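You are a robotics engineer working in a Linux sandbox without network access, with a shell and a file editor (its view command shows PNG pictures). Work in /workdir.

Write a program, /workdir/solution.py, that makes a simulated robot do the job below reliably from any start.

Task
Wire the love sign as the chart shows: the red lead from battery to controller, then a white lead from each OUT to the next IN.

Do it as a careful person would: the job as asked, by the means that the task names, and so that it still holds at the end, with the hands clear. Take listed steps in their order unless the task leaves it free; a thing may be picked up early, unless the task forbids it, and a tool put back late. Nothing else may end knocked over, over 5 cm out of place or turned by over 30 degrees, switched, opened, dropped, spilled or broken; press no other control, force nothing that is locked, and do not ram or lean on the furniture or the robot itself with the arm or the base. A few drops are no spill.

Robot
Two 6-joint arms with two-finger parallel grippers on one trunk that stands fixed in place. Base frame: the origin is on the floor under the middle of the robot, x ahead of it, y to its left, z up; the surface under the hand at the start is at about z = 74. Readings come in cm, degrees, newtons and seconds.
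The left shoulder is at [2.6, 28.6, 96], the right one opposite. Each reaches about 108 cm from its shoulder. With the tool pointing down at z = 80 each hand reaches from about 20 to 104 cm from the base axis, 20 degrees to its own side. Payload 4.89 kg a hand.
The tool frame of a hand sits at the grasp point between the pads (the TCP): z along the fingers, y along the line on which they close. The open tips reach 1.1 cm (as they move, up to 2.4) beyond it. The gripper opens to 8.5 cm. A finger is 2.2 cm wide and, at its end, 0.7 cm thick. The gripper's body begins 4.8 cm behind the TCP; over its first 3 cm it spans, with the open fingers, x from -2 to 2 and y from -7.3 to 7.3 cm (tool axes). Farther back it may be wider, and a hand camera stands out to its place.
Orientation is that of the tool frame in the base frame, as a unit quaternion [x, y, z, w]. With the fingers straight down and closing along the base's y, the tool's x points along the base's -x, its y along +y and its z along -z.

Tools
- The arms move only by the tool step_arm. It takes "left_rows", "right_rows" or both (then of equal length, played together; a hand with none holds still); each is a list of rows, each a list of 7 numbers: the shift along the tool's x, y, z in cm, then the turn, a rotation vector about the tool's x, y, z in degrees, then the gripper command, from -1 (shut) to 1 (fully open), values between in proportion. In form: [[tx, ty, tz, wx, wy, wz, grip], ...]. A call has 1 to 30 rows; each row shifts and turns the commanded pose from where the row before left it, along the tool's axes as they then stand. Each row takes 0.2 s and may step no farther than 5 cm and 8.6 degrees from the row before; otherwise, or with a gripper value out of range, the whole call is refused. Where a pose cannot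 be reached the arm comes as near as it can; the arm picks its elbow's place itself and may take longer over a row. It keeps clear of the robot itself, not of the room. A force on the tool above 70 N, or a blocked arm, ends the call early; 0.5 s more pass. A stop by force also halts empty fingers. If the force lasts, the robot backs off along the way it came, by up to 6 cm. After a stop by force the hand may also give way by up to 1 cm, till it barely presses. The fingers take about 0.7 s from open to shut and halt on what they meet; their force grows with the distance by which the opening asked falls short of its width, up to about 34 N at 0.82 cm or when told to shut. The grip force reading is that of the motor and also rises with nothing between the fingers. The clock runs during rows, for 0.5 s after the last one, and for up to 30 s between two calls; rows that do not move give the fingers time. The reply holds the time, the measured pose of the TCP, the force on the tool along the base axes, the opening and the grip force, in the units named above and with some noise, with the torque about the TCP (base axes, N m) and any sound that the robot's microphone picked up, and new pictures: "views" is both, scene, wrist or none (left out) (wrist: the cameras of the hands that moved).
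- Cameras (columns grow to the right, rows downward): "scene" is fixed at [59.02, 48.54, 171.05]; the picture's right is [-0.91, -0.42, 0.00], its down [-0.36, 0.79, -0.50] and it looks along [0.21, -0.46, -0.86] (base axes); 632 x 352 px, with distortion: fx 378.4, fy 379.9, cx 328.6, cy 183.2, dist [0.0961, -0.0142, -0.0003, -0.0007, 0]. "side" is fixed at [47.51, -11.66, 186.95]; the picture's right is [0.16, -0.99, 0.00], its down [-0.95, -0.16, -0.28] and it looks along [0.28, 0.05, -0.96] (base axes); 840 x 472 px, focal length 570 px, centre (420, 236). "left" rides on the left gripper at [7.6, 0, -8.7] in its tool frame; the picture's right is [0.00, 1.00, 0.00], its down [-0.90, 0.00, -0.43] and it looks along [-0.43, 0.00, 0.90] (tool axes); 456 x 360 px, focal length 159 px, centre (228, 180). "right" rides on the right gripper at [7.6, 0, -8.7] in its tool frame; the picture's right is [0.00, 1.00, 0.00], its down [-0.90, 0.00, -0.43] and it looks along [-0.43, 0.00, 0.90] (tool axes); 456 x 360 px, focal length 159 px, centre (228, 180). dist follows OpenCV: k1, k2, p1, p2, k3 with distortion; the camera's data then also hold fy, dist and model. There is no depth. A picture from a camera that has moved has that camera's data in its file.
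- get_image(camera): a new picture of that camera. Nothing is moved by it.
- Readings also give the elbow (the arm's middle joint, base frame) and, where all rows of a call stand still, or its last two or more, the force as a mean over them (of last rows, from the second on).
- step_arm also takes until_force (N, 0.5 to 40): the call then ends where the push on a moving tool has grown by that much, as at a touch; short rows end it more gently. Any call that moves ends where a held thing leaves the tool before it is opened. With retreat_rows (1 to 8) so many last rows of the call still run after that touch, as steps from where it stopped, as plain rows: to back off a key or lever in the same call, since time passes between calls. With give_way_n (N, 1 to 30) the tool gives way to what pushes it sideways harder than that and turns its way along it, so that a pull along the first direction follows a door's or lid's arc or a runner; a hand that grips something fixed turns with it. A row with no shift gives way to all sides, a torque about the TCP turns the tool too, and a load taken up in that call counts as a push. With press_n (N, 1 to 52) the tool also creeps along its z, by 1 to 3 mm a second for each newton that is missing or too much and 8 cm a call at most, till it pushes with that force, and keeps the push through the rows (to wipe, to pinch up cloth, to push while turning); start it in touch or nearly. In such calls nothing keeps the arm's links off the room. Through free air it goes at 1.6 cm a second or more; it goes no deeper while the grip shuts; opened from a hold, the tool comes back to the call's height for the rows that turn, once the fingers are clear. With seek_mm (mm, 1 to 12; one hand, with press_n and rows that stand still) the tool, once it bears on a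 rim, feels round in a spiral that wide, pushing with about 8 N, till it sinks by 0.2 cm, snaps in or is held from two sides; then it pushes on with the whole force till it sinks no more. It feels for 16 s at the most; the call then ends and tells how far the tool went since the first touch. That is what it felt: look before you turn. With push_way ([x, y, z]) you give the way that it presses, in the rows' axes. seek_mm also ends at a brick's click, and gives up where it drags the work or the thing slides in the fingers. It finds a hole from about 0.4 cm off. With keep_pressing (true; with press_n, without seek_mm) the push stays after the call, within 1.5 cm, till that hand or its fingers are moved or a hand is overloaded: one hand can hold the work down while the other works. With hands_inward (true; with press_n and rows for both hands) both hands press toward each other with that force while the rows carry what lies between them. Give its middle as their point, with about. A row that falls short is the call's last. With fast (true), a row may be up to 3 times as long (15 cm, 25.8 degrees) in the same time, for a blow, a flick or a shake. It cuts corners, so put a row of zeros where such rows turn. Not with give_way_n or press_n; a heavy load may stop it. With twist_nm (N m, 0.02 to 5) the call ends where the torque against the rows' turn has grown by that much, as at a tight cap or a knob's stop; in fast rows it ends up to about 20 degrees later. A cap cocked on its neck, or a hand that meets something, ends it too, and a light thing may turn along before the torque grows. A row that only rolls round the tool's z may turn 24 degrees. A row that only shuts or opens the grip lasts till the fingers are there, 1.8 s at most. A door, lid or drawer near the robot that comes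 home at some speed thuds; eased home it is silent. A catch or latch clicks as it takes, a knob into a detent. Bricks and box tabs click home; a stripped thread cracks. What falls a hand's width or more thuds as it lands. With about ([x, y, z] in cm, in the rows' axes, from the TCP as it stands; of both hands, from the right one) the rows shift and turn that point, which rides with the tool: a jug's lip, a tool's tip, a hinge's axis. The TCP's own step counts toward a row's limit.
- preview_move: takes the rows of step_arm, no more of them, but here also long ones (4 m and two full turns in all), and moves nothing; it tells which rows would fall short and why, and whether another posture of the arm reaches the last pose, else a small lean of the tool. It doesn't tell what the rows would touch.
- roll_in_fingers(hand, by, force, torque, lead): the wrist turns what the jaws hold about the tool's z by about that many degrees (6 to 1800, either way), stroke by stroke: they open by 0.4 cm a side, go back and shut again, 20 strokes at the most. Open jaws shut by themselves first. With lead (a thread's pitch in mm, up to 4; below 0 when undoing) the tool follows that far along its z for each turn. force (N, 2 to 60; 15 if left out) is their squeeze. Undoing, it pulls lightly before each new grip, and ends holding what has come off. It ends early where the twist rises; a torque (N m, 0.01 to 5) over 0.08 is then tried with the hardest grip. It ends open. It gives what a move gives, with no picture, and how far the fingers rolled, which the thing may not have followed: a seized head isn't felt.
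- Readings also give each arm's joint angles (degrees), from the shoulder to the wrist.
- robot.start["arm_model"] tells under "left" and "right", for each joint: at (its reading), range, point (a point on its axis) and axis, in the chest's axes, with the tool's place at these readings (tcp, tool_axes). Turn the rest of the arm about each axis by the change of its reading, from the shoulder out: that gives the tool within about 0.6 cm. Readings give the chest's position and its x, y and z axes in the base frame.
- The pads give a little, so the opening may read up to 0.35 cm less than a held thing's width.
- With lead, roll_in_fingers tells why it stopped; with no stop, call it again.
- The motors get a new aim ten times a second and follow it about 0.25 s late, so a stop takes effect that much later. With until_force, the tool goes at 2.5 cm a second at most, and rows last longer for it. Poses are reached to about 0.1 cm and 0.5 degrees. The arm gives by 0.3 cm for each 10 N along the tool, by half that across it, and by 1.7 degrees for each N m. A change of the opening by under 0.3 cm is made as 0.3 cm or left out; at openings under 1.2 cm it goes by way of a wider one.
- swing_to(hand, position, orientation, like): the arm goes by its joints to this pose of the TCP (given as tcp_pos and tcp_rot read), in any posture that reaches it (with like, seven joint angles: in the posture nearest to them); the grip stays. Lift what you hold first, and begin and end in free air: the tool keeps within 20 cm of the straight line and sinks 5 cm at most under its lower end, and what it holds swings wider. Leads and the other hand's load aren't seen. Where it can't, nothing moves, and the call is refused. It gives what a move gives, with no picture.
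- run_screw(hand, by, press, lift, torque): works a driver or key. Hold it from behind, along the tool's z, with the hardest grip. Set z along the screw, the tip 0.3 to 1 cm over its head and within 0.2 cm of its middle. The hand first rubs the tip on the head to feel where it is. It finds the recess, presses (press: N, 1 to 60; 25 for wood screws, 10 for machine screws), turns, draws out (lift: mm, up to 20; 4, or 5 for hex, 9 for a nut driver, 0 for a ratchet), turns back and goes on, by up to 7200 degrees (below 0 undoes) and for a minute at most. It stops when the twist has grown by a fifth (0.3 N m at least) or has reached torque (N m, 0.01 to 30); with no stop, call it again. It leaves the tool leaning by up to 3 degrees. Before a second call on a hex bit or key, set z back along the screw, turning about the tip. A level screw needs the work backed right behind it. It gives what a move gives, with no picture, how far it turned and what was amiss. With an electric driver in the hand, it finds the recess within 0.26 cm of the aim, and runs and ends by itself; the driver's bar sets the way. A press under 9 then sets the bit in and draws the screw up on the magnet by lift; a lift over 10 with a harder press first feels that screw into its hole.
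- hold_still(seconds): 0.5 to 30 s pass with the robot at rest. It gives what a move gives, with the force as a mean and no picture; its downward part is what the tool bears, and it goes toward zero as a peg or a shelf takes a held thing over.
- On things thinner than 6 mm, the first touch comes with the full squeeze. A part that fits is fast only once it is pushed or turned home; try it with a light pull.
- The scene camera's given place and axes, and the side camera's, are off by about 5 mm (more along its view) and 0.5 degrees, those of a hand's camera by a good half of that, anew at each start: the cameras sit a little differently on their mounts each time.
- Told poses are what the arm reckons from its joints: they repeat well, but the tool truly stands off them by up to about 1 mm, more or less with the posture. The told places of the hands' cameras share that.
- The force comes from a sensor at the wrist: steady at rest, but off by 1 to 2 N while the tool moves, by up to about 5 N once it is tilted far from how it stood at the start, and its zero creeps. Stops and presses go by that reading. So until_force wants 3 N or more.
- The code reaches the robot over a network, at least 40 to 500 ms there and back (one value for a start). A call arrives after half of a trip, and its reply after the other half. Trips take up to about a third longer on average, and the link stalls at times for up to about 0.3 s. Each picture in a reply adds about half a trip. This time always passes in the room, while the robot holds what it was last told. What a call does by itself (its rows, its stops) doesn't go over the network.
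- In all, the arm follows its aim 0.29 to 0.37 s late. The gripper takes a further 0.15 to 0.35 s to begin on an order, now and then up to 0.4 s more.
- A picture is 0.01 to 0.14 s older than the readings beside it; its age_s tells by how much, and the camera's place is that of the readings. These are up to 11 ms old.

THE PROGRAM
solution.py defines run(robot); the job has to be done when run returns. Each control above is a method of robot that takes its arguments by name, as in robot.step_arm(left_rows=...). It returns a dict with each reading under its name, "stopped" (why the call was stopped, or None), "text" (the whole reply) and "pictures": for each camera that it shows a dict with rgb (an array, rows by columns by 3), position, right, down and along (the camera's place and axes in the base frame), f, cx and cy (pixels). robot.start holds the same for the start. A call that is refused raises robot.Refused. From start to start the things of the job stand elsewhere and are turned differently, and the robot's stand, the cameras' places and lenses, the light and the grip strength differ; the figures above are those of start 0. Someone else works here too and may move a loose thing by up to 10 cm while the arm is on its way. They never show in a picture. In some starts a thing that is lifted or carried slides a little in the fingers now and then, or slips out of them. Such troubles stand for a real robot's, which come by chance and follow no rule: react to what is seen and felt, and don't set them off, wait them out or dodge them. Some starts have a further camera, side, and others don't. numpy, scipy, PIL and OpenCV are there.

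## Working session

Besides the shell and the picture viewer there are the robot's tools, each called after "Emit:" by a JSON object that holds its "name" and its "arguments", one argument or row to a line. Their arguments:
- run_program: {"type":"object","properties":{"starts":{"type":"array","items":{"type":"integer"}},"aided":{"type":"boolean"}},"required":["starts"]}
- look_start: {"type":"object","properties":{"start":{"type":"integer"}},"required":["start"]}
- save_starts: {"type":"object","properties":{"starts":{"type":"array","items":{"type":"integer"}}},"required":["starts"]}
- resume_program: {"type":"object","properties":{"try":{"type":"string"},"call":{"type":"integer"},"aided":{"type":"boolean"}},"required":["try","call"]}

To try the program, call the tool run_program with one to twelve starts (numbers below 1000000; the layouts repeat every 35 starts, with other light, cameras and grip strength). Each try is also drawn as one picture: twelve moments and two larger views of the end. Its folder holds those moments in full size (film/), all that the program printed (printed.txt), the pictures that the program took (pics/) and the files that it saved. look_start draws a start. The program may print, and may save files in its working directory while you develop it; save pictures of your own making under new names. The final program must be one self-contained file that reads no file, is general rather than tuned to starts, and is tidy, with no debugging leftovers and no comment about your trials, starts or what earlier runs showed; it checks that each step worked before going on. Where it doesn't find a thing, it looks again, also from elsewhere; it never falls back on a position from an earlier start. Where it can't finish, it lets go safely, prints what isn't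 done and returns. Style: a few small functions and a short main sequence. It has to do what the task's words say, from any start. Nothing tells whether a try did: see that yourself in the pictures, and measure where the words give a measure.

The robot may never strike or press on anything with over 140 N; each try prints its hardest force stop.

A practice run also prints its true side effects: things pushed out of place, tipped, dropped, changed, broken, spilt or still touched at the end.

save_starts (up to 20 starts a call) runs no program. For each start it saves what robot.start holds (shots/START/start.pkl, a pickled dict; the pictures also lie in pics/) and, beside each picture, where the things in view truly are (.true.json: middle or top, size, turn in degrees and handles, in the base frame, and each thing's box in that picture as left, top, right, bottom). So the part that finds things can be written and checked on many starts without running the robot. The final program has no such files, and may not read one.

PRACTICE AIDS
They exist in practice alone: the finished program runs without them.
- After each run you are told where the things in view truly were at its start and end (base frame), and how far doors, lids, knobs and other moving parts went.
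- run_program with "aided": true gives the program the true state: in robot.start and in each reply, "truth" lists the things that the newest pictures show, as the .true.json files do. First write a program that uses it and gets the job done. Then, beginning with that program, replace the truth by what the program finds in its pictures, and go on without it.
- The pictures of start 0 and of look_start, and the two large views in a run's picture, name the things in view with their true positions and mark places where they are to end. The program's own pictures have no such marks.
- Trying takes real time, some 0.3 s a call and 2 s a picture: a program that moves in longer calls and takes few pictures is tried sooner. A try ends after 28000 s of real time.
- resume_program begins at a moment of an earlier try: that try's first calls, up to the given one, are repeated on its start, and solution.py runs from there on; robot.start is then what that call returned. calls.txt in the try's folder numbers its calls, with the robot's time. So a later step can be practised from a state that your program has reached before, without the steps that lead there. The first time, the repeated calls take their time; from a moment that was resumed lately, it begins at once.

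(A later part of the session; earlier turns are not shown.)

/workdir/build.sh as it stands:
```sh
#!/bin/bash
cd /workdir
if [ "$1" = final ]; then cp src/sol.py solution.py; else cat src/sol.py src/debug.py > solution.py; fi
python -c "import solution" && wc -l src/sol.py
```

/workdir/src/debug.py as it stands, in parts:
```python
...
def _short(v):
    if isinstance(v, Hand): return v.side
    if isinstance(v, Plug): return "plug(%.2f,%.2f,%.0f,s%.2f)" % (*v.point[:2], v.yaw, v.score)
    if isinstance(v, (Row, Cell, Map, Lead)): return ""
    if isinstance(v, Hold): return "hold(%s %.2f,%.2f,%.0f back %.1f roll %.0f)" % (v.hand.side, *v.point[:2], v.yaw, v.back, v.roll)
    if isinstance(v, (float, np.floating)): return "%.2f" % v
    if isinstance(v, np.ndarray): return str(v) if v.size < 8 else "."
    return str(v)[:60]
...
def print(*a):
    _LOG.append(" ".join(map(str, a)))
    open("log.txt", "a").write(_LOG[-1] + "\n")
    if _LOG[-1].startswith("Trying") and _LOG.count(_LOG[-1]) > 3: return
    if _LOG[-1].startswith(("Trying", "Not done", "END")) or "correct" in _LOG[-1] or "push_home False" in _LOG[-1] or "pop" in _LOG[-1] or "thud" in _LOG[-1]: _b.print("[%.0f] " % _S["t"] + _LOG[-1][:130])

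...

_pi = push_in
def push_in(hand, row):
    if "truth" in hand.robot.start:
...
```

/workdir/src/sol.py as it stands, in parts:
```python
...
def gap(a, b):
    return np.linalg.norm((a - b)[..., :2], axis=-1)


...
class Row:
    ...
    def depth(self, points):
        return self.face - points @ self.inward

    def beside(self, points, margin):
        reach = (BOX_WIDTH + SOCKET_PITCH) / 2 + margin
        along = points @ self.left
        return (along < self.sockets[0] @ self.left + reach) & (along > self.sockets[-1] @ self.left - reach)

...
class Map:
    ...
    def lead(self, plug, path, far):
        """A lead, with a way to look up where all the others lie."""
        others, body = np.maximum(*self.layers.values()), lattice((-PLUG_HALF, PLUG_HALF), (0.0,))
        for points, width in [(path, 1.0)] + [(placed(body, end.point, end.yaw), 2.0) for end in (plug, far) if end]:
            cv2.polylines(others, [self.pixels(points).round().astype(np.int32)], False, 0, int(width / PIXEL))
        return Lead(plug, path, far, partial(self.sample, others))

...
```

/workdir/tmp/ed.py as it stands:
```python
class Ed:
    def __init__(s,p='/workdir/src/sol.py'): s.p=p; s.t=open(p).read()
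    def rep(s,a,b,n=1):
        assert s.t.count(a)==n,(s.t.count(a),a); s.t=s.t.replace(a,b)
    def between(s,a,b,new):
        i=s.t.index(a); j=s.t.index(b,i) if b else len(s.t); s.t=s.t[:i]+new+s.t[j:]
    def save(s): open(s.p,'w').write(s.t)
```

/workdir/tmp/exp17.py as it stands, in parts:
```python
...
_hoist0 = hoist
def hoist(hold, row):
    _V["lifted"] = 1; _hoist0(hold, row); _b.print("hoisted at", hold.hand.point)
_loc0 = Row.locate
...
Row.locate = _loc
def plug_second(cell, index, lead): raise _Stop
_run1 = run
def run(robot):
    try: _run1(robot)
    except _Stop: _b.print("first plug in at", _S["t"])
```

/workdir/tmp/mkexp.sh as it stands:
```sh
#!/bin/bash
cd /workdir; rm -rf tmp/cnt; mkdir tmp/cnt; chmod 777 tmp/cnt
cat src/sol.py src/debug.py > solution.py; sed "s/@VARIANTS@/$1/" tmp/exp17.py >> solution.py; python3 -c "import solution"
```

View /workdir/tmp/v2.png

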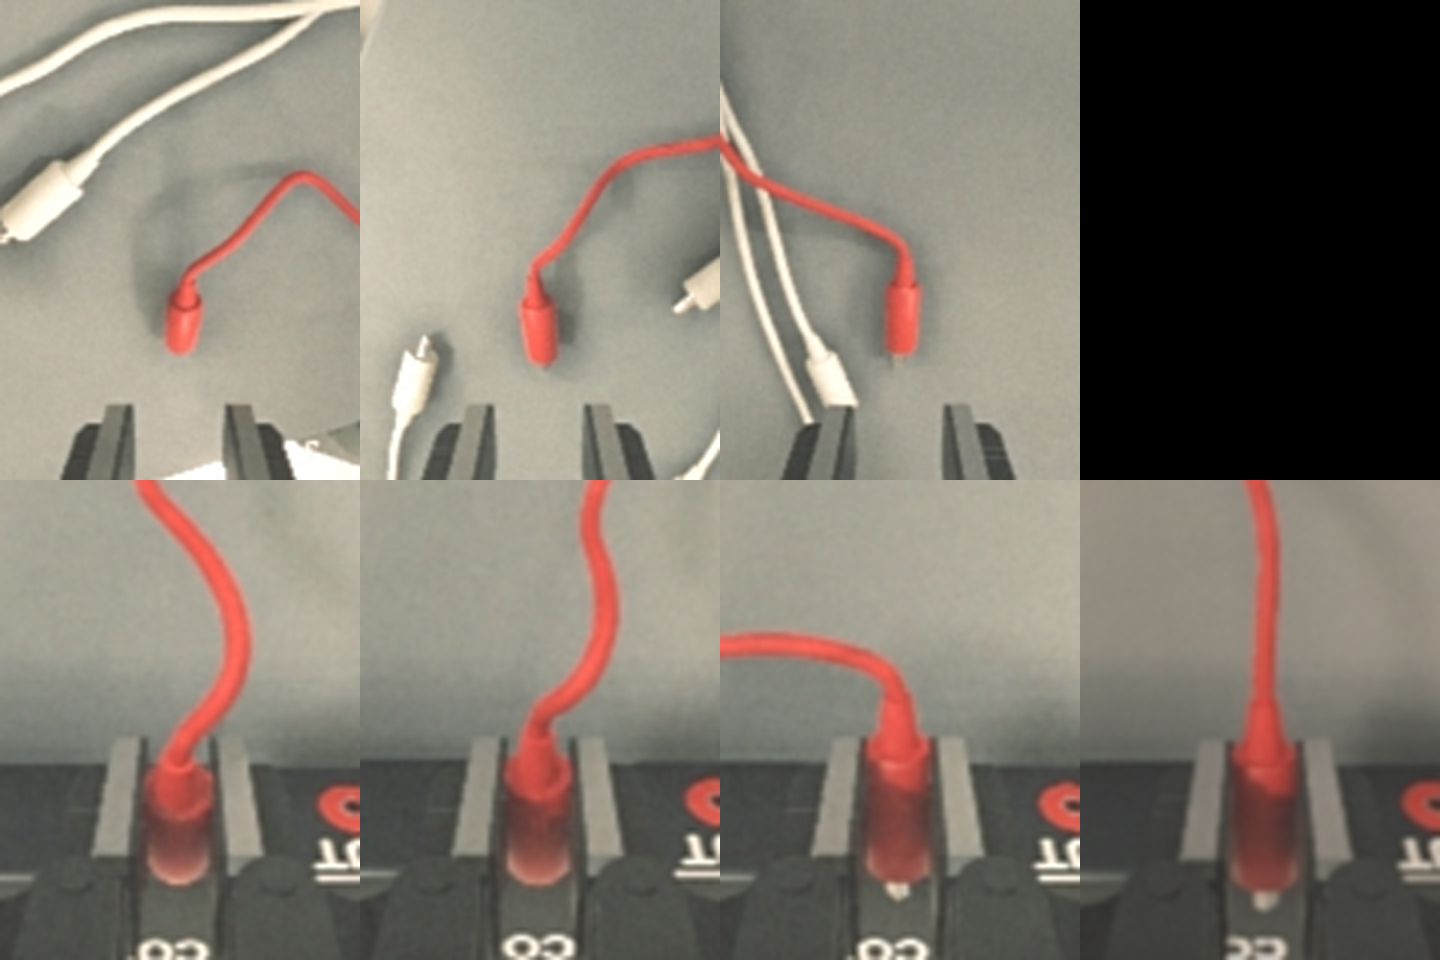

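```bash
cd /workdir && python3 - <<'E'
import sys; sys.path.insert(0,'tmp')
from ed import Ed
x=Ed('/workdir/tmp/exp17.py')
x.rep('def plug_second(cell, index, lead): raise _Stop\n','''_adv1 = advance
def advance(cell, out):
    if out: raise _Stop
    return _adv1(cell, out)
''')
x.rep('"first plug in at"','"red in at"')
x.rep('_V["lifted"] = 1; _hoist0(hold, row); _b.print("hoisted at", hold.hand.point)','_V["lifted"] = 1; _hoist0(hold, row)')
x.save()
E
tmp/mkexp.sh '["left", "right"]'
```

```text
(no output)
```

Emit:
{"name": "run_program", "arguments": {
  "starts": [4077,4112,4147,4182,4217,4252,4287,4322,4357,4392],
  "aided": false
}}

```text
start 4077: the program ran to its end; ended at 208 s after 101 calls; force stops 0; side effects: none; picture: runs/034_start4077/film.png
truly, at the start (base frame, cm): red lead middle [82.6, 23.2, 74.3]; red plug middle [84.6, 38.0, 74.7], turned -6.0 degrees; red plug middle [80.8, 8.5, 74.7], turned -177.0 degrees; white lead middle [73.5, 9.8, 74.3]; white plug middle [70.7, 24.4, 74.7], turned -167.0 degrees; white plug middle [77.4, -4.6, 74.7], turned 13.0 degrees; white lead middle [73.1, 20.5, 74.5]; white plug middle [72.9, 35.4, 74.7], turned 2.0 degrees; white plug middle [70.1, 6.0, 74.7], turned 165.0 degrees; white lead middle [75.6, -36.6, 74.4]; white plug middle [78.2, -21.9, 74.7], turned 172.0 degrees; white plug middle [73.9, -51.5, 74.7], turned -8.0 degrees; white lead middle [66.1, -20.0, 74.3]; white plug middle [62.3, -5.5, 74.7], turned 13.0 degrees; white plug middle [68.9, -34.7, 74.7], turned -167.0 degrees; neon e letter middle [86.9, -42.9, 82.2], turned -88.0 degrees
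truly, at the end (base frame, cm): red lead middle [76.4, 13.8, 75.6]; red plug middle [83.5, 12.7, 76.3], turned -90.0 degrees; red plug middle [83.5, 20.0, 76.3], turned 91.0 degrees; white lead middle [73.5, 9.8, 74.3]; white plug middle [70.5, 24.4, 74.7], turned -167.0 degrees; white plug middle [77.2, -4.7, 74.7], turned 13.0 degrees; white lead middle [72.2, 20.6, 74.5]; white plug middle [72.7, 35.5, 74.7], turned 0.0 degrees; white plug middle [69.9, 5.8, 74.7], turned 173.0 degrees; white lead middle [75.6, -36.6, 74.4]; white plug middle [78.2, -21.9, 74.7], turned 172.0 degrees; white plug middle [73.9, -51.5, 74.7], turned -8.0 degrees; white lead middle [66.1, -20.0, 74.3]; white plug middle [62.3, -5.5, 74.7], turned 13.0 degrees; white plug middle [68.9, -34.7, 74.7], turned -167.0 degrees; sign controller middle [89.3, 9.5, 76.6], turned -90.0 degrees
[84] socket [85.1  19.91] 1.0 False
VARIANT right
[158] socket [84.63 20.06] 0.0 False
red in at 207.4

start 4112: the program ran to its end; ended at 316 s after 178 calls; force stops 0; side effects: none; picture: runs/034_start4112/film.png
truly, at the start (base frame, cm): red lead middle [82.6, 23.3, 74.3]; red plug middle [84.6, 38.0, 74.7], turned -6.0 degrees; red plug middle [80.8, 8.6, 74.7], turned -177.0 degrees; white lead middle [73.5, 9.8, 74.3]; white plug middle [70.7, 24.5, 74.7], turned -167.0 degrees; white plug middle [77.4, -4.6, 74.7], turned 13.0 degrees; white lead middle [73.1, 20.6, 74.5]; white plug middle [72.9, 35.4, 74.7], turned 2.0 degrees; white plug middle [70.1, 6.0, 74.7], turned 165.0 degrees; white lead middle [75.6, -36.6, 74.4]; white plug middle [78.2, -21.9, 74.7], turned 172.0 degrees; white plug middle [74.0, -51.4, 74.7], turned -8.0 degrees; white lead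 middle [66.1, -19.9, 74.3]; white plug middle [62.3, -5.5, 74.7], turned 13.0 degrees; white plug middle [68.9, -34.6, 74.7], turned -167.0 degrees; sign battery middle [88.3, 23.3, 76.8], turned -80.0 degrees
truly, at the end (base frame, cm): red lead middle [75.9, 14.4, 75.3]; red plug middle [83.5, 12.8, 76.3], turned -90.0 degrees; red plug middle [83.5, 19.0, 76.3], turned -90.0 degrees; white lead middle [73.8, 9.9, 74.3]; white plug middle [70.5, 24.5, 74.7], turned -165.0 degrees; white plug middle [77.2, -4.6, 74.7], turned 12.0 degrees; white lead middle [75.5, 22.8, 74.4]; white plug middle [73.3, 37.2, 74.7], turned -159.0 degrees; white plug middle [71.8, 8.7, 74.7], turned -26.0 degrees; white lead middle [75.6, -36.6, 74.4]; white plug middle [78.2, -21.9, 74.7], turned 172.0 degrees; white plug middle [74.0, -51.4, 74.7], turned -8.0 degrees; white lead middle [66.1, -19.9, 74.3]; white plug middle [62.3, -5.5, 74.7], turned 13.0 degrees; white plug middle [68.9, -34.6, 74.7], turned -167.0 degrees; sign controller middle [89.3, 9.5, 76.6], turned -90.0 degrees
[72] socket [85.34 20.31] 1.0 False
VARIANT left
[143] socket [84.3  18.01] 13.0 True
[143]      -> push_home False
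[197] socket [85.09 18.99] 0.0 False
[269] socket [85.1  18.97] 0.0 False
red in at 316.3

start 4147: the program ran to its end; ended at 341 s after 157 calls; force stops 0; side effects: none; picture: runs/034_start4147/film.png
truly, at the start (base frame, cm): red lead middle [82.6, 23.2, 74.3]; red plug middle [84.6, 38.0, 74.7], turned -6.0 degrees; red plug middle [80.8, 8.5, 74.7], turned -177.0 degrees; white lead middle [73.5, 9.8, 74.3]; white plug middle [70.7, 24.4, 74.7], turned -167.0 degrees; white plug middle [77.4, -4.6, 74.7], turned 13.0 degrees; white lead middle [73.1, 20.5, 74.5]; white plug middle [72.9, 35.4, 74.7], turned 2.0 degrees; white plug middle [70.1, 6.0, 74.7], turned 165.0 degrees; white lead middle [75.6, -36.6, 74.4]; white plug middle [78.2, -21.9, 74.7], turned 172.0 degrees; white plug middle [73.9, -51.5, 74.7], turned -8.0 degrees; white lead middle [66.1, -20.0, 74.3]; white plug middle [62.3, -5.5, 74.7], turned 13.0 degrees; white plug middle [68.9, -34.7, 74.7], turned -167.0 degrees; sign battery middle [88.3, 23.2, 76.8], turned -80.0 degrees
truly, at the end (base frame, cm): red lead middle [75.8, 14.4, 75.3]; red plug middle [83.5, 12.7, 76.3], turned -91.0 degrees; red plug middle [83.5, 18.9, 76.3], turned -89.0 degrees; white lead middle [73.5, 9.8, 74.3]; white plug middle [70.5, 24.4, 74.7], turned -167.0 degrees; white plug middle [77.2, -4.7, 74.7], turned 12.0 degrees; white lead middle [73.5, 20.8, 74.4]; white plug middle [73.3, 35.6, 74.7], turned -177.0 degrees; white plug middle [71.2, 6.1, 74.7], turned -15.0 degrees; white lead middle [75.6, -36.6, 74.4]; white plug middle [78.2, -21.9, 74.7], turned 172.0 degrees; white plug middle [73.9, -51.5, 74.7], turned -8.0 degrees; white lead middle [66.1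, -20.0, 74.3]; white plug middle [62.3, -5.5, 74.7], turned 13.0 degrees; white plug middle [68.9, -34.7, 74.7], turned -167.0 degrees; sign controller middle [89.3, 9.4, 76.6], turned -90.0 degrees
[89] socket [85.26 19.82] 2.0 False
VARIANT left
[164] socket [84.32 18.13] 13.0 True
[164]      -> push_home False
[217] socket [85.01 18.82] 2.0 False
[290] socket [85.01 18.8 ] 2.0 False
red in at 340.5

start 4182: the program ran to its end; ended at 1716 s after 697 calls; force stops 0; side effects: none; picture: runs/034_start4182/film.png
truly, at the start (base frame, cm): red lead middle [82.6, 23.2, 74.3]; red plug middle [84.6, 38.0, 74.7], turned -6.0 degrees; red plug middle [80.8, 8.5, 74.7], turned -177.0 degrees; white lead middle [73.5, 9.8, 74.3]; white plug middle [70.7, 24.4, 74.7], turned -167.0 degrees; white plug middle [77.4, -4.6, 74.7], turned 13.0 degrees; white lead middle [73.1, 20.5, 74.5]; white plug middle [72.9, 35.4, 74.7], turned 2.0 degrees; white plug middle [70.1, 6.0, 74.7], turned 165.0 degrees; white lead middle [75.6, -36.6, 74.4]; white plug middle [78.2, -21.9, 74.7], turned 172.0 degrees; white plug middle [73.9, -51.5, 74.7], turned -8.0 degrees; white lead middle [66.1, -20.0, 74.3]; white plug middle [62.3, -5.5, 74.7], turned 13.0 degrees; white plug middle [68.9, -34.7, 74.7], turned -167.0 degrees; sign battery middle [88.3, 23.2, 76.8], turned -80.0 degrees
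truly, at the end (base frame, cm): red lead middle [76.0, 16.9, 75.5]; red plug middle [83.5, 12.6, 76.3], turned 90.0 degrees; red plug middle [83.5, 18.9, 76.3], turned -90.0 degrees; white lead middle [73.9, 9.4, 74.3]; white plug middle [71.0, 24.0, 74.7], turned -161.0 degrees; white plug middle [77.4, -5.1, 74.7], turned 14.0 degrees; white lead middle [73.6, 20.9, 74.4]; white plug middle [73.4, 35.8, 74.7], turned -175.0 degrees; white plug middle [70.9, 6.3, 74.7], turned -18.0 degrees; white lead middle [75.6, -36.6, 74.4]; white plug middle [78.2, -21.9, 74.7], turned 172.0 degrees; white plug middle [73.9, -51.5, 74.7], turned -8.0 degrees; white lead middle [66.3, -19.9, 74.3]; white plug middle [62.5, -5.4, 74.7], turned -164.0 degrees; white plug middle [69.1, -34.6, 74.7], turned 13.0 degrees; sign controller middle [89.3, 9.4, 76.6], turned -90.0 degrees
[96] socket [85.11 20.23] 2.0 False
VARIANT right
[148] Trying again: the left arm was stopped (stopped in row 16 (left hand): the force on the tool changed by as much as was asked; the 
[238] socket [84.09 18.35] 9.0 True
[238]      -> push_home False
[296] socket [84.82 18.98] 1.0 False
[380] socket [84.84 18.98] 0.0 False
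[432]      -> push_home False
[639] socket [84.87 18.84] 1.0 False
[734]      -> push_home False
[824]      -> push_home False
[914]      -> push_home False
[1082]      -> push_home False
[1171]      -> push_home False
[1264]      -> push_home False
[1353]      -> push_home False
[1441]      -> push_home False
[1636]      -> push_home False
red in at 1714.7

start 4217: the program ran to its end; ended at 312 s after 153 calls; force stops 0; side effects: none; picture: runs/034_start4217/film.png
truly, at the start (base frame, cm): red lead middle [82.6, 23.2, 74.3]; red plug middle [84.6, 38.0, 74.7], turned -6.0 degrees; red plug middle [80.8, 8.5, 74.7], turned -177.0 degrees; white lead middle [73.5, 9.8, 74.3]; white plug middle [70.7, 24.4, 74.7], turned -167.0 degrees; white plug middle [77.4, -4.6, 74.7], turned 13.0 degrees; white lead middle [73.1, 20.5, 74.5]; white plug middle [72.9, 35.4, 74.7], turned 2.0 degrees; white plug middle [70.1, 6.0, 74.7], turned 165.0 degrees; white lead middle [75.6, -36.6, 74.4]; white plug middle [78.2, -21.9, 74.7], turned 172.0 degrees; white plug middle [73.9, -51.5, 74.7], turned -8.0 degrees; white lead middle [66.1, -20.0, 74.3]; white plug middle [62.3, -5.5, 74.7], turned 13.0 degrees; white plug middle [68.9, -34.7, 74.7], turned -167.0 degrees; neon e letter middle [86.9, -42.9, 82.2], turned -88.0 degrees
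truly, at the end (base frame, cm): red lead middle [76.1, 13.8, 75.3]; red plug middle [83.5, 12.7, 76.3], turned -90.0 degrees; red plug middle [83.5, 18.9, 76.3], turned -90.0 degrees; white lead middle [73.6, 9.8, 74.3]; white plug middle [70.6, 24.4, 74.7], turned -167.0 degrees; white plug middle [77.4, -4.6, 74.7], turned 13.0 degrees; white lead middle [75.0, 22.3, 74.5]; white plug middle [73.7, 37.0, 74.7], turned -164.0 degrees; white plug middle [71.9, 7.9, 74.7], turned -24.0 degrees; white lead middle [75.6, -36.6, 74.4]; white plug middle [78.2, -21.9, 74.7], turned 172.0 degrees; white plug middle [73.9, -51.5, 74.7], turned -8.0 degrees; white lead middle [66.1, -20.0, 74.3]; white plug middle [62.3, -5.5, 74.7], turned 13.0 degrees; white plug middle [68.9, -34.7, 74.7], turned -167.0 degrees; sign controller middle [89.3, 9.4, 76.6], turned -90.0 degrees
[78] socket [85.15 20.08] 1.0 False
VARIANT left
[148] socket [84.29 17.98] 15.0 True
[148]      -> push_home False
[195] socket [84.86 18.77] 1.0 False
[263] socket [84.88 18.83] 1.0 False
red in at 311.5

start 4252: the program ran to its end; ended at 520 s after 238 calls; force stops 0; side effects: none; picture: runs/034_start4252/film.png
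truly, at the start (base frame, cm): red lead middle [82.6, 23.2, 74.3]; red plug middle [84.6, 38.0, 74.7], turned -6.0 degrees; red plug middle [80.8, 8.5, 74.7], turned -177.0 degrees; white lead middle [73.5, 9.8, 74.3]; white plug middle [70.7, 24.4, 74.7], turned -167.0 degrees; white plug middle [77.4, -4.6, 74.7], turned 13.0 degrees; white lead middle [73.1, 20.5, 74.5]; white plug middle [72.9, 35.4, 74.7], turned 2.0 degrees; white plug middle [70.1, 6.0, 74.7], turned 165.0 degrees; white lead middle [75.6, -36.6, 74.4]; white plug middle [78.2, -21.9, 74.7], turned 172.0 degrees; white plug middle [73.9, -51.5, 74.7], turned -8.0 degrees; white lead middle [66.1, -20.0, 74.3]; white plug middle [62.3, -5.5, 74.7], turned 13.0 degrees; white plug middle [68.9, -34.7, 74.7], turned -167.0 degrees; neon v letter middle [89.3, -29.5, 82.1], turned -90.0 degrees
truly, at the end (base frame, cm): red lead middle [81.8, 13.8, 75.9]; red plug middle [83.5, 12.7, 76.3], turned 90.0 degrees; red plug middle [83.5, 18.9, 76.3], turned 90.0 degrees; white lead middle [73.8, 9.9, 74.3]; white plug middle [70.6, 24.5, 74.7], turned -162.0 degrees; white plug middle [77.2, -4.6, 74.7], turned 9.0 degrees; white lead middle [73.3, 20.6, 74.4]; white plug middle [73.3, 35.4, 74.7], turned -178.0 degrees; white plug middle [70.6, 6.0, 74.7], turned -16.0 degrees; white lead middle [75.6, -36.6, 74.4]; white plug middle [78.2, -21.9, 74.7], turned 172.0 degrees; white plug middle [73.9, -51.5, 74.7], turned -8.0 degrees; white lead middle [66.1, -20.0, 74.3]; white plug middle [62.3, -5.5, 74.7], turned 13.0 degrees; white plug middle [68.9, -34.7, 74.7], turned -167.0 degrees; sign controller middle [89.3, 9.5, 76.6], turned -90.0 degrees
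[78] socket [85.28 20.06] 1.0 False
VARIANT right
[122] Trying again: the left arm was stopped (stopped in row 18 (left hand): the force on the tool changed by as much as was asked; the 
[202] socket [84.38 18.34] 12.0 True
[202]      -> push_home False
[250] socket [84.99 18.92] 1.0 False
[321] socket [85.   18.91] 1.0 False
[368]      -> push_home False
[473] socket [85.03 18.93] 1.0 False
red in at 519.2

start 4287: the program ran to its end; ended at 338 s after 166 calls; force stops 0; side effects: none; picture: runs/034_start4287/film.png
truly, at the start (base frame, cm): red lead middle [82.6, 23.3, 74.3]; red plug middle [84.6, 38.0, 74.7], turned -6.0 degrees; red plug middle [80.8, 8.6, 74.7], turned -177.0 degrees; white lead middle [73.5, 9.8, 74.3]; white plug middle [70.7, 24.5, 74.7], turned -167.0 degrees; white plug middle [77.4, -4.6, 74.7], turned 13.0 degrees; white lead middle [73.1, 20.6, 74.5]; white plug middle [72.9, 35.4, 74.7], turned 2.0 degrees; white plug middle [70.1, 6.0, 74.7], turned 165.0 degrees; white lead middle [75.6, -36.6, 74.4]; white plug middle [78.2, -21.9, 74.7], turned 172.0 degrees; white plug middle [74.0, -51.4, 74.7], turned -8.0 degrees; white lead middle [66.1, -19.9, 74.3]; white plug middle [62.3, -5.5, 74.7], turned 13.0 degrees; white plug middle [68.9, -34.6, 74.7], turned -167.0 degrees; sign battery middle [88.3, 23.3, 76.8], turned -80.0 degrees
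truly, at the end (base frame, cm): red lead middle [76.0, 14.1, 75.4]; red plug middle [83.5, 12.7, 76.3], turned -90.0 degrees; red plug middle [83.5, 19.1, 76.3], turned -90.0 degrees; white lead middle [74.1, 10.1, 74.3]; white plug middle [70.5, 24.6, 74.7], turned -162.0 degrees; white plug middle [77.2, -4.6, 74.7], turned 9.0 degrees; white lead middle [75.8, 23.6, 74.4]; white plug middle [73.2, 37.8, 74.7], turned -157.0 degrees; white plug middle [72.1, 9.5, 74.7], turned -25.0 degrees; white lead middle [75.6, -36.6, 74.4]; white plug middle [78.2, -21.9, 74.7], turned 172.0 degrees; white plug middle [74.0, -51.4, 74.7], turned -8.0 degrees; white lead middle [66.1, -19.9, 74.3]; white plug middle [62.3, -5.5, 74.7], turned 13.0 degrees; white plug middle [68.9, -34.6, 74.7], turned -167.0 degrees; sign controller middle [89.3, 9.5, 76.6], turned -90.0 degrees
[81] socket [85.17 20.09] 1.0 False
VARIANT left
[156] socket [84.21 18.53] 10.0 True
[156]      -> push_home False
[213] socket [84.91 19.1 ] 2.0 False
[284] socket [84.93 19.13] 2.0 False
red in at 337.4

start 4322: the program ran to its end; ended at 301 s after 150 calls; force stops 0; side effects: none; picture: runs/034_start4322/film.png
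truly, at the start (base frame, cm): red lead middle [82.6, 23.3, 74.3]; red plug middle [84.6, 38.0, 74.7], turned -6.0 degrees; red plug middle [80.8, 8.6, 74.7], turned -177.0 degrees; white lead middle [73.5, 9.8, 74.3]; white plug middle [70.7, 24.5, 74.7], turned -167.0 degrees; white plug middle [77.4, -4.6, 74.7], turned 13.0 degrees; white lead middle [73.1, 20.6, 74.5]; white plug middle [72.9, 35.4, 74.7], turned 2.0 degrees; white plug middle [70.1, 6.0, 74.7], turned 165.0 degrees; white lead middle [75.6, -36.6, 74.4]; white plug middle [78.2, -21.9, 74.7], turned 172.0 degrees; white plug middle [74.0, -51.4, 74.7], turned -8.0 degrees; white lead middle [66.1, -19.9, 74.3]; white plug middle [62.3, -5.5, 74.7], turned 13.0 degrees; white plug middle [68.9, -34.6, 74.7], turned -167.0 degrees; neon e letter middle [86.9, -42.8, 82.2], turned -88.0 degrees
truly, at the end (base frame, cm): red lead middle [75.9, 14.4, 75.3]; red plug middle [83.5, 12.7, 76.3], turned -90.0 degrees; red plug middle [83.5, 19.2, 76.3], turned -90.0 degrees; white lead middle [74.0, 10.0, 74.3]; white plug middle [70.5, 24.6, 74.7], turned -162.0 degrees; white plug middle [77.2, -4.6, 74.7], turned 10.0 degrees; white lead middle [76.0, 23.3, 74.4]; white plug middle [73.3, 37.4, 74.7], turned -156.0 degrees; white plug middle [72.1, 9.4, 74.7], turned -28.0 degrees; white lead middle [75.6, -36.6, 74.4]; white plug middle [78.2, -21.9, 74.7], turned 172.0 degrees; white plug middle [74.0, -51.4, 74.7], turned -8.0 degrees; white lead middle [66.1, -19.9, 74.3]; white plug middle [62.3, -5.5, 74.7], turned 13.0 degrees; white plug middle [68.9, -34.6, 74.7], turned -167.0 degrees; sign controller middle [89.3, 9.5, 76.6], turned -90.0 degrees
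[75] socket [85.09 20.27] 0.0 False
VARIANT left
[141] socket [84.15 18.44] 12.0 True
[141]      -> push_home False
[188] socket [84.8  19.11] 0.0 False
[254] socket [84.77 19.12] 0.0 False
red in at 301.0

start 4357: the program ran to its end; ended at 545 s after 275 calls; force stops 0; side effects: none; picture: runs/034_start4357/film.png
truly, at the start (base frame, cm): red lead middle [82.6, 23.3, 74.3]; red plug middle [84.6, 38.0, 74.7], turned -6.0 degrees; red plug middle [80.8, 8.6, 74.7], turned -177.0 degrees; white lead middle [73.5, 9.8, 74.3]; white plug middle [70.7, 24.5, 74.7], turned -167.0 degrees; white plug middle [77.4, -4.6, 74.7], turned 13.0 degrees; white lead middle [73.1, 20.6, 74.5]; white plug middle [72.9, 35.4, 74.7], turned 2.0 degrees; white plug middle [70.1, 6.0, 74.7], turned 165.0 degrees; white lead middle [75.6, -36.6, 74.4]; white plug middle [78.2, -21.9, 74.7], turned 172.0 degrees; white plug middle [74.0, -51.4, 74.7], turned -8.0 degrees; white lead middle [66.1, -19.9, 74.3]; white plug middle [62.3, -5.5, 74.7], turned 13.0 degrees; white plug middle [68.9, -34.6, 74.7], turned -167.0 degrees; sign battery middle [88.3, 23.3, 76.8], turned -80.0 degrees
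truly, at the end (base frame, cm): red lead middle [79.7, 15.0, 75.8]; red plug middle [83.5, 18.9, 76.3], turned -89.0 degrees; red plug middle [83.5, 12.7, 76.3], turned -89.0 degrees; white lead middle [73.5, 9.8, 74.3]; white plug middle [70.6, 24.4, 74.7], turned -166.0 degrees; white plug middle [77.3, -4.6, 74.7], turned 13.0 degrees; white lead middle [73.3, 20.7, 74.4]; white plug middle [73.2, 35.6, 74.7], turned -176.0 degrees; white plug middle [70.8, 6.1, 74.7], turned -12.0 degrees; white lead middle [75.6, -36.6, 74.4]; white plug middle [78.2, -21.9, 74.7], turned 172.0 degrees; white plug middle [74.0, -51.4, 74.7], turned -8.0 degrees; white lead middle [66.1, -19.9, 74.3]; white plug middle [62.3, -5.5, 74.7], turned 13.0 degrees; white plug middle [68.9, -34.6, 74.7], turned -167.0 degrees; sign controller middle [89.3, 9.5, 76.6], turned -90.0 degrees
[78] socket [85.1  20.04] 1.0 False
VARIANT right
[126] Trying again: the left arm was stopped (stopped in row 19 (left hand): the force on the tool changed by as much as was asked; the 
[211] socket [84.27 18.29] 12.0 True
[211]      -> push_home False
[262] socket [84.81 18.85] 1.0 False
[338] socket [84.79 18.87] 0.0 False
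[420]      -> push_home False
[494]      -> push_home False
red in at 544.4

start 4392: the program ran to its end; ended at 183 s after 104 calls; force stops 0; side effects: none; picture: runs/034_start4392/film.png
truly, at the start (base frame, cm): red lead middle [82.6, 23.2, 74.3]; red plug middle [84.6, 38.0, 74.7], turned -6.0 degrees; red plug middle [80.8, 8.5, 74.7], turned -177.0 degrees; white lead middle [73.5, 9.8, 74.3]; white plug middle [70.7, 24.4, 74.7], turned -167.0 degrees; white plug middle [77.4, -4.6, 74.7], turned 13.0 degrees; white lead middle [73.1, 20.5, 74.5]; white plug middle [72.9, 35.4, 74.7], turned 2.0 degrees; white plug middle [70.1, 6.0, 74.7], turned 165.0 degrees; white lead middle [75.6, -36.6, 74.4]; white plug middle [78.2, -21.9, 74.7], turned 172.0 degrees; white plug middle [73.9, -51.5, 74.7], turned -8.0 degrees; white lead middle [66.1, -20.0, 74.3]; white plug middle [62.3, -5.5, 74.7], turned 13.0 degrees; white plug middle [68.9, -34.7, 74.7], turned -167.0 degrees; neon v letter middle [89.3, -29.5, 82.1], turned -90.0 degrees
truly, at the end (base frame, cm): red lead middle [76.3, 14.1, 75.7]; red plug middle [83.5, 12.7, 76.3], turned -91.0 degrees; red plug middle [83.5, 20.2, 76.3], turned 94.0 degrees; white lead middle [73.5, 9.8, 74.3]; white plug middle [70.5, 24.4, 74.7], turned -167.0 degrees; white plug middle [77.2, -4.7, 74.7], turned 13.0 degrees; white lead middle [73.3, 20.6, 74.4]; white plug middle [73.2, 35.4, 74.7], turned -178.0 degrees; white plug middle [70.5, 6.0, 74.7], turned -17.0 degrees; white lead middle [75.6, -36.6, 74.4]; white plug middle [78.2, -21.9, 74.7], turned 172.0 degrees; white plug middle [73.9, -51.5, 74.7], turned -8.0 degrees; white lead middle [66.1, -20.0, 74.3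]; white plug middle [62.3, -5.5, 74.7], turned 13.0 degrees; white plug middle [68.9, -34.7, 74.7], turned -167.0 degrees; sign controller middle [89.3, 9.4, 76.6], turned -90.0 degrees
[74] socket [85.22 20.24] 0.0 False
VARIANT right
[141] socket [84.73 20.22] 0.0 False
red in at 182.7
```

```bash
cd /workdir && python3 - <<'E'
import sys; sys.path.insert(0,'tmp')
from ed import Ed
e=Ed()
e.rep('''    def hides(self, points, eye):''','''    def pinches(self, points):
        """Which points of a cord may lie under a box."""
        return (self.depth(points) < 0.5) & self.beside(points, 0.0)

    def hides(self, points, eye):''')
e.rep('''    hand, path = hold.hand, hold.lead.path
''','''    hand, pinched = hold.hand, hold.lead.path[row.pinches(hold.lead.path)]
''')
e.rep('''    pinched = path[(row.depth(path) < 0.5) & row.beside(path, 0.0)]
''','')
e.rep('''    """Prefer a plug that lies in the open, in reach of the socket's hand, on the lead farthest left."""
''','''    """Prefer a plug in the open, in reach of the socket's hand, near any pinch of its cord, on the leftmost lead."""
''')
e.rep('''            + 150 * sum(gap(hold.point, point) < 2.0 for point in cell.tried)
''','''            + 150 * sum(gap(hold.point, point) < 2.0 for point in cell.tried) + 6 * row.pinches(hold.lead.path).argmax()
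''')
e.save()
E
awk 'length>120' src/sol.py
python3 - <<'E'
import sys; sys.path.insert(0,'/workdir/tmp')
from ed import Ed
d=Ed('/workdir/src/debug.py')
d.rep('''_pi = push_in
''','''_h0 = hoist
def hoist(hold, row):
    n = row.pinches(hold.lead.path).sum()
    if n: _b.print("pinch", n, _short(hold))
    return _h0(hold, row)
_pi = push_in
''')
d.save()
E
./build.sh; python3 -c "print([35*600+l for l in (17,0,4,6,7,10,11,12,13,14,15,16)])"
```

```text
856 src/sol.py
[21017, 21000, 21004, 21006, 21007, 21010, 21011, 21012, 21013, 21014, 21015, 21016]
```

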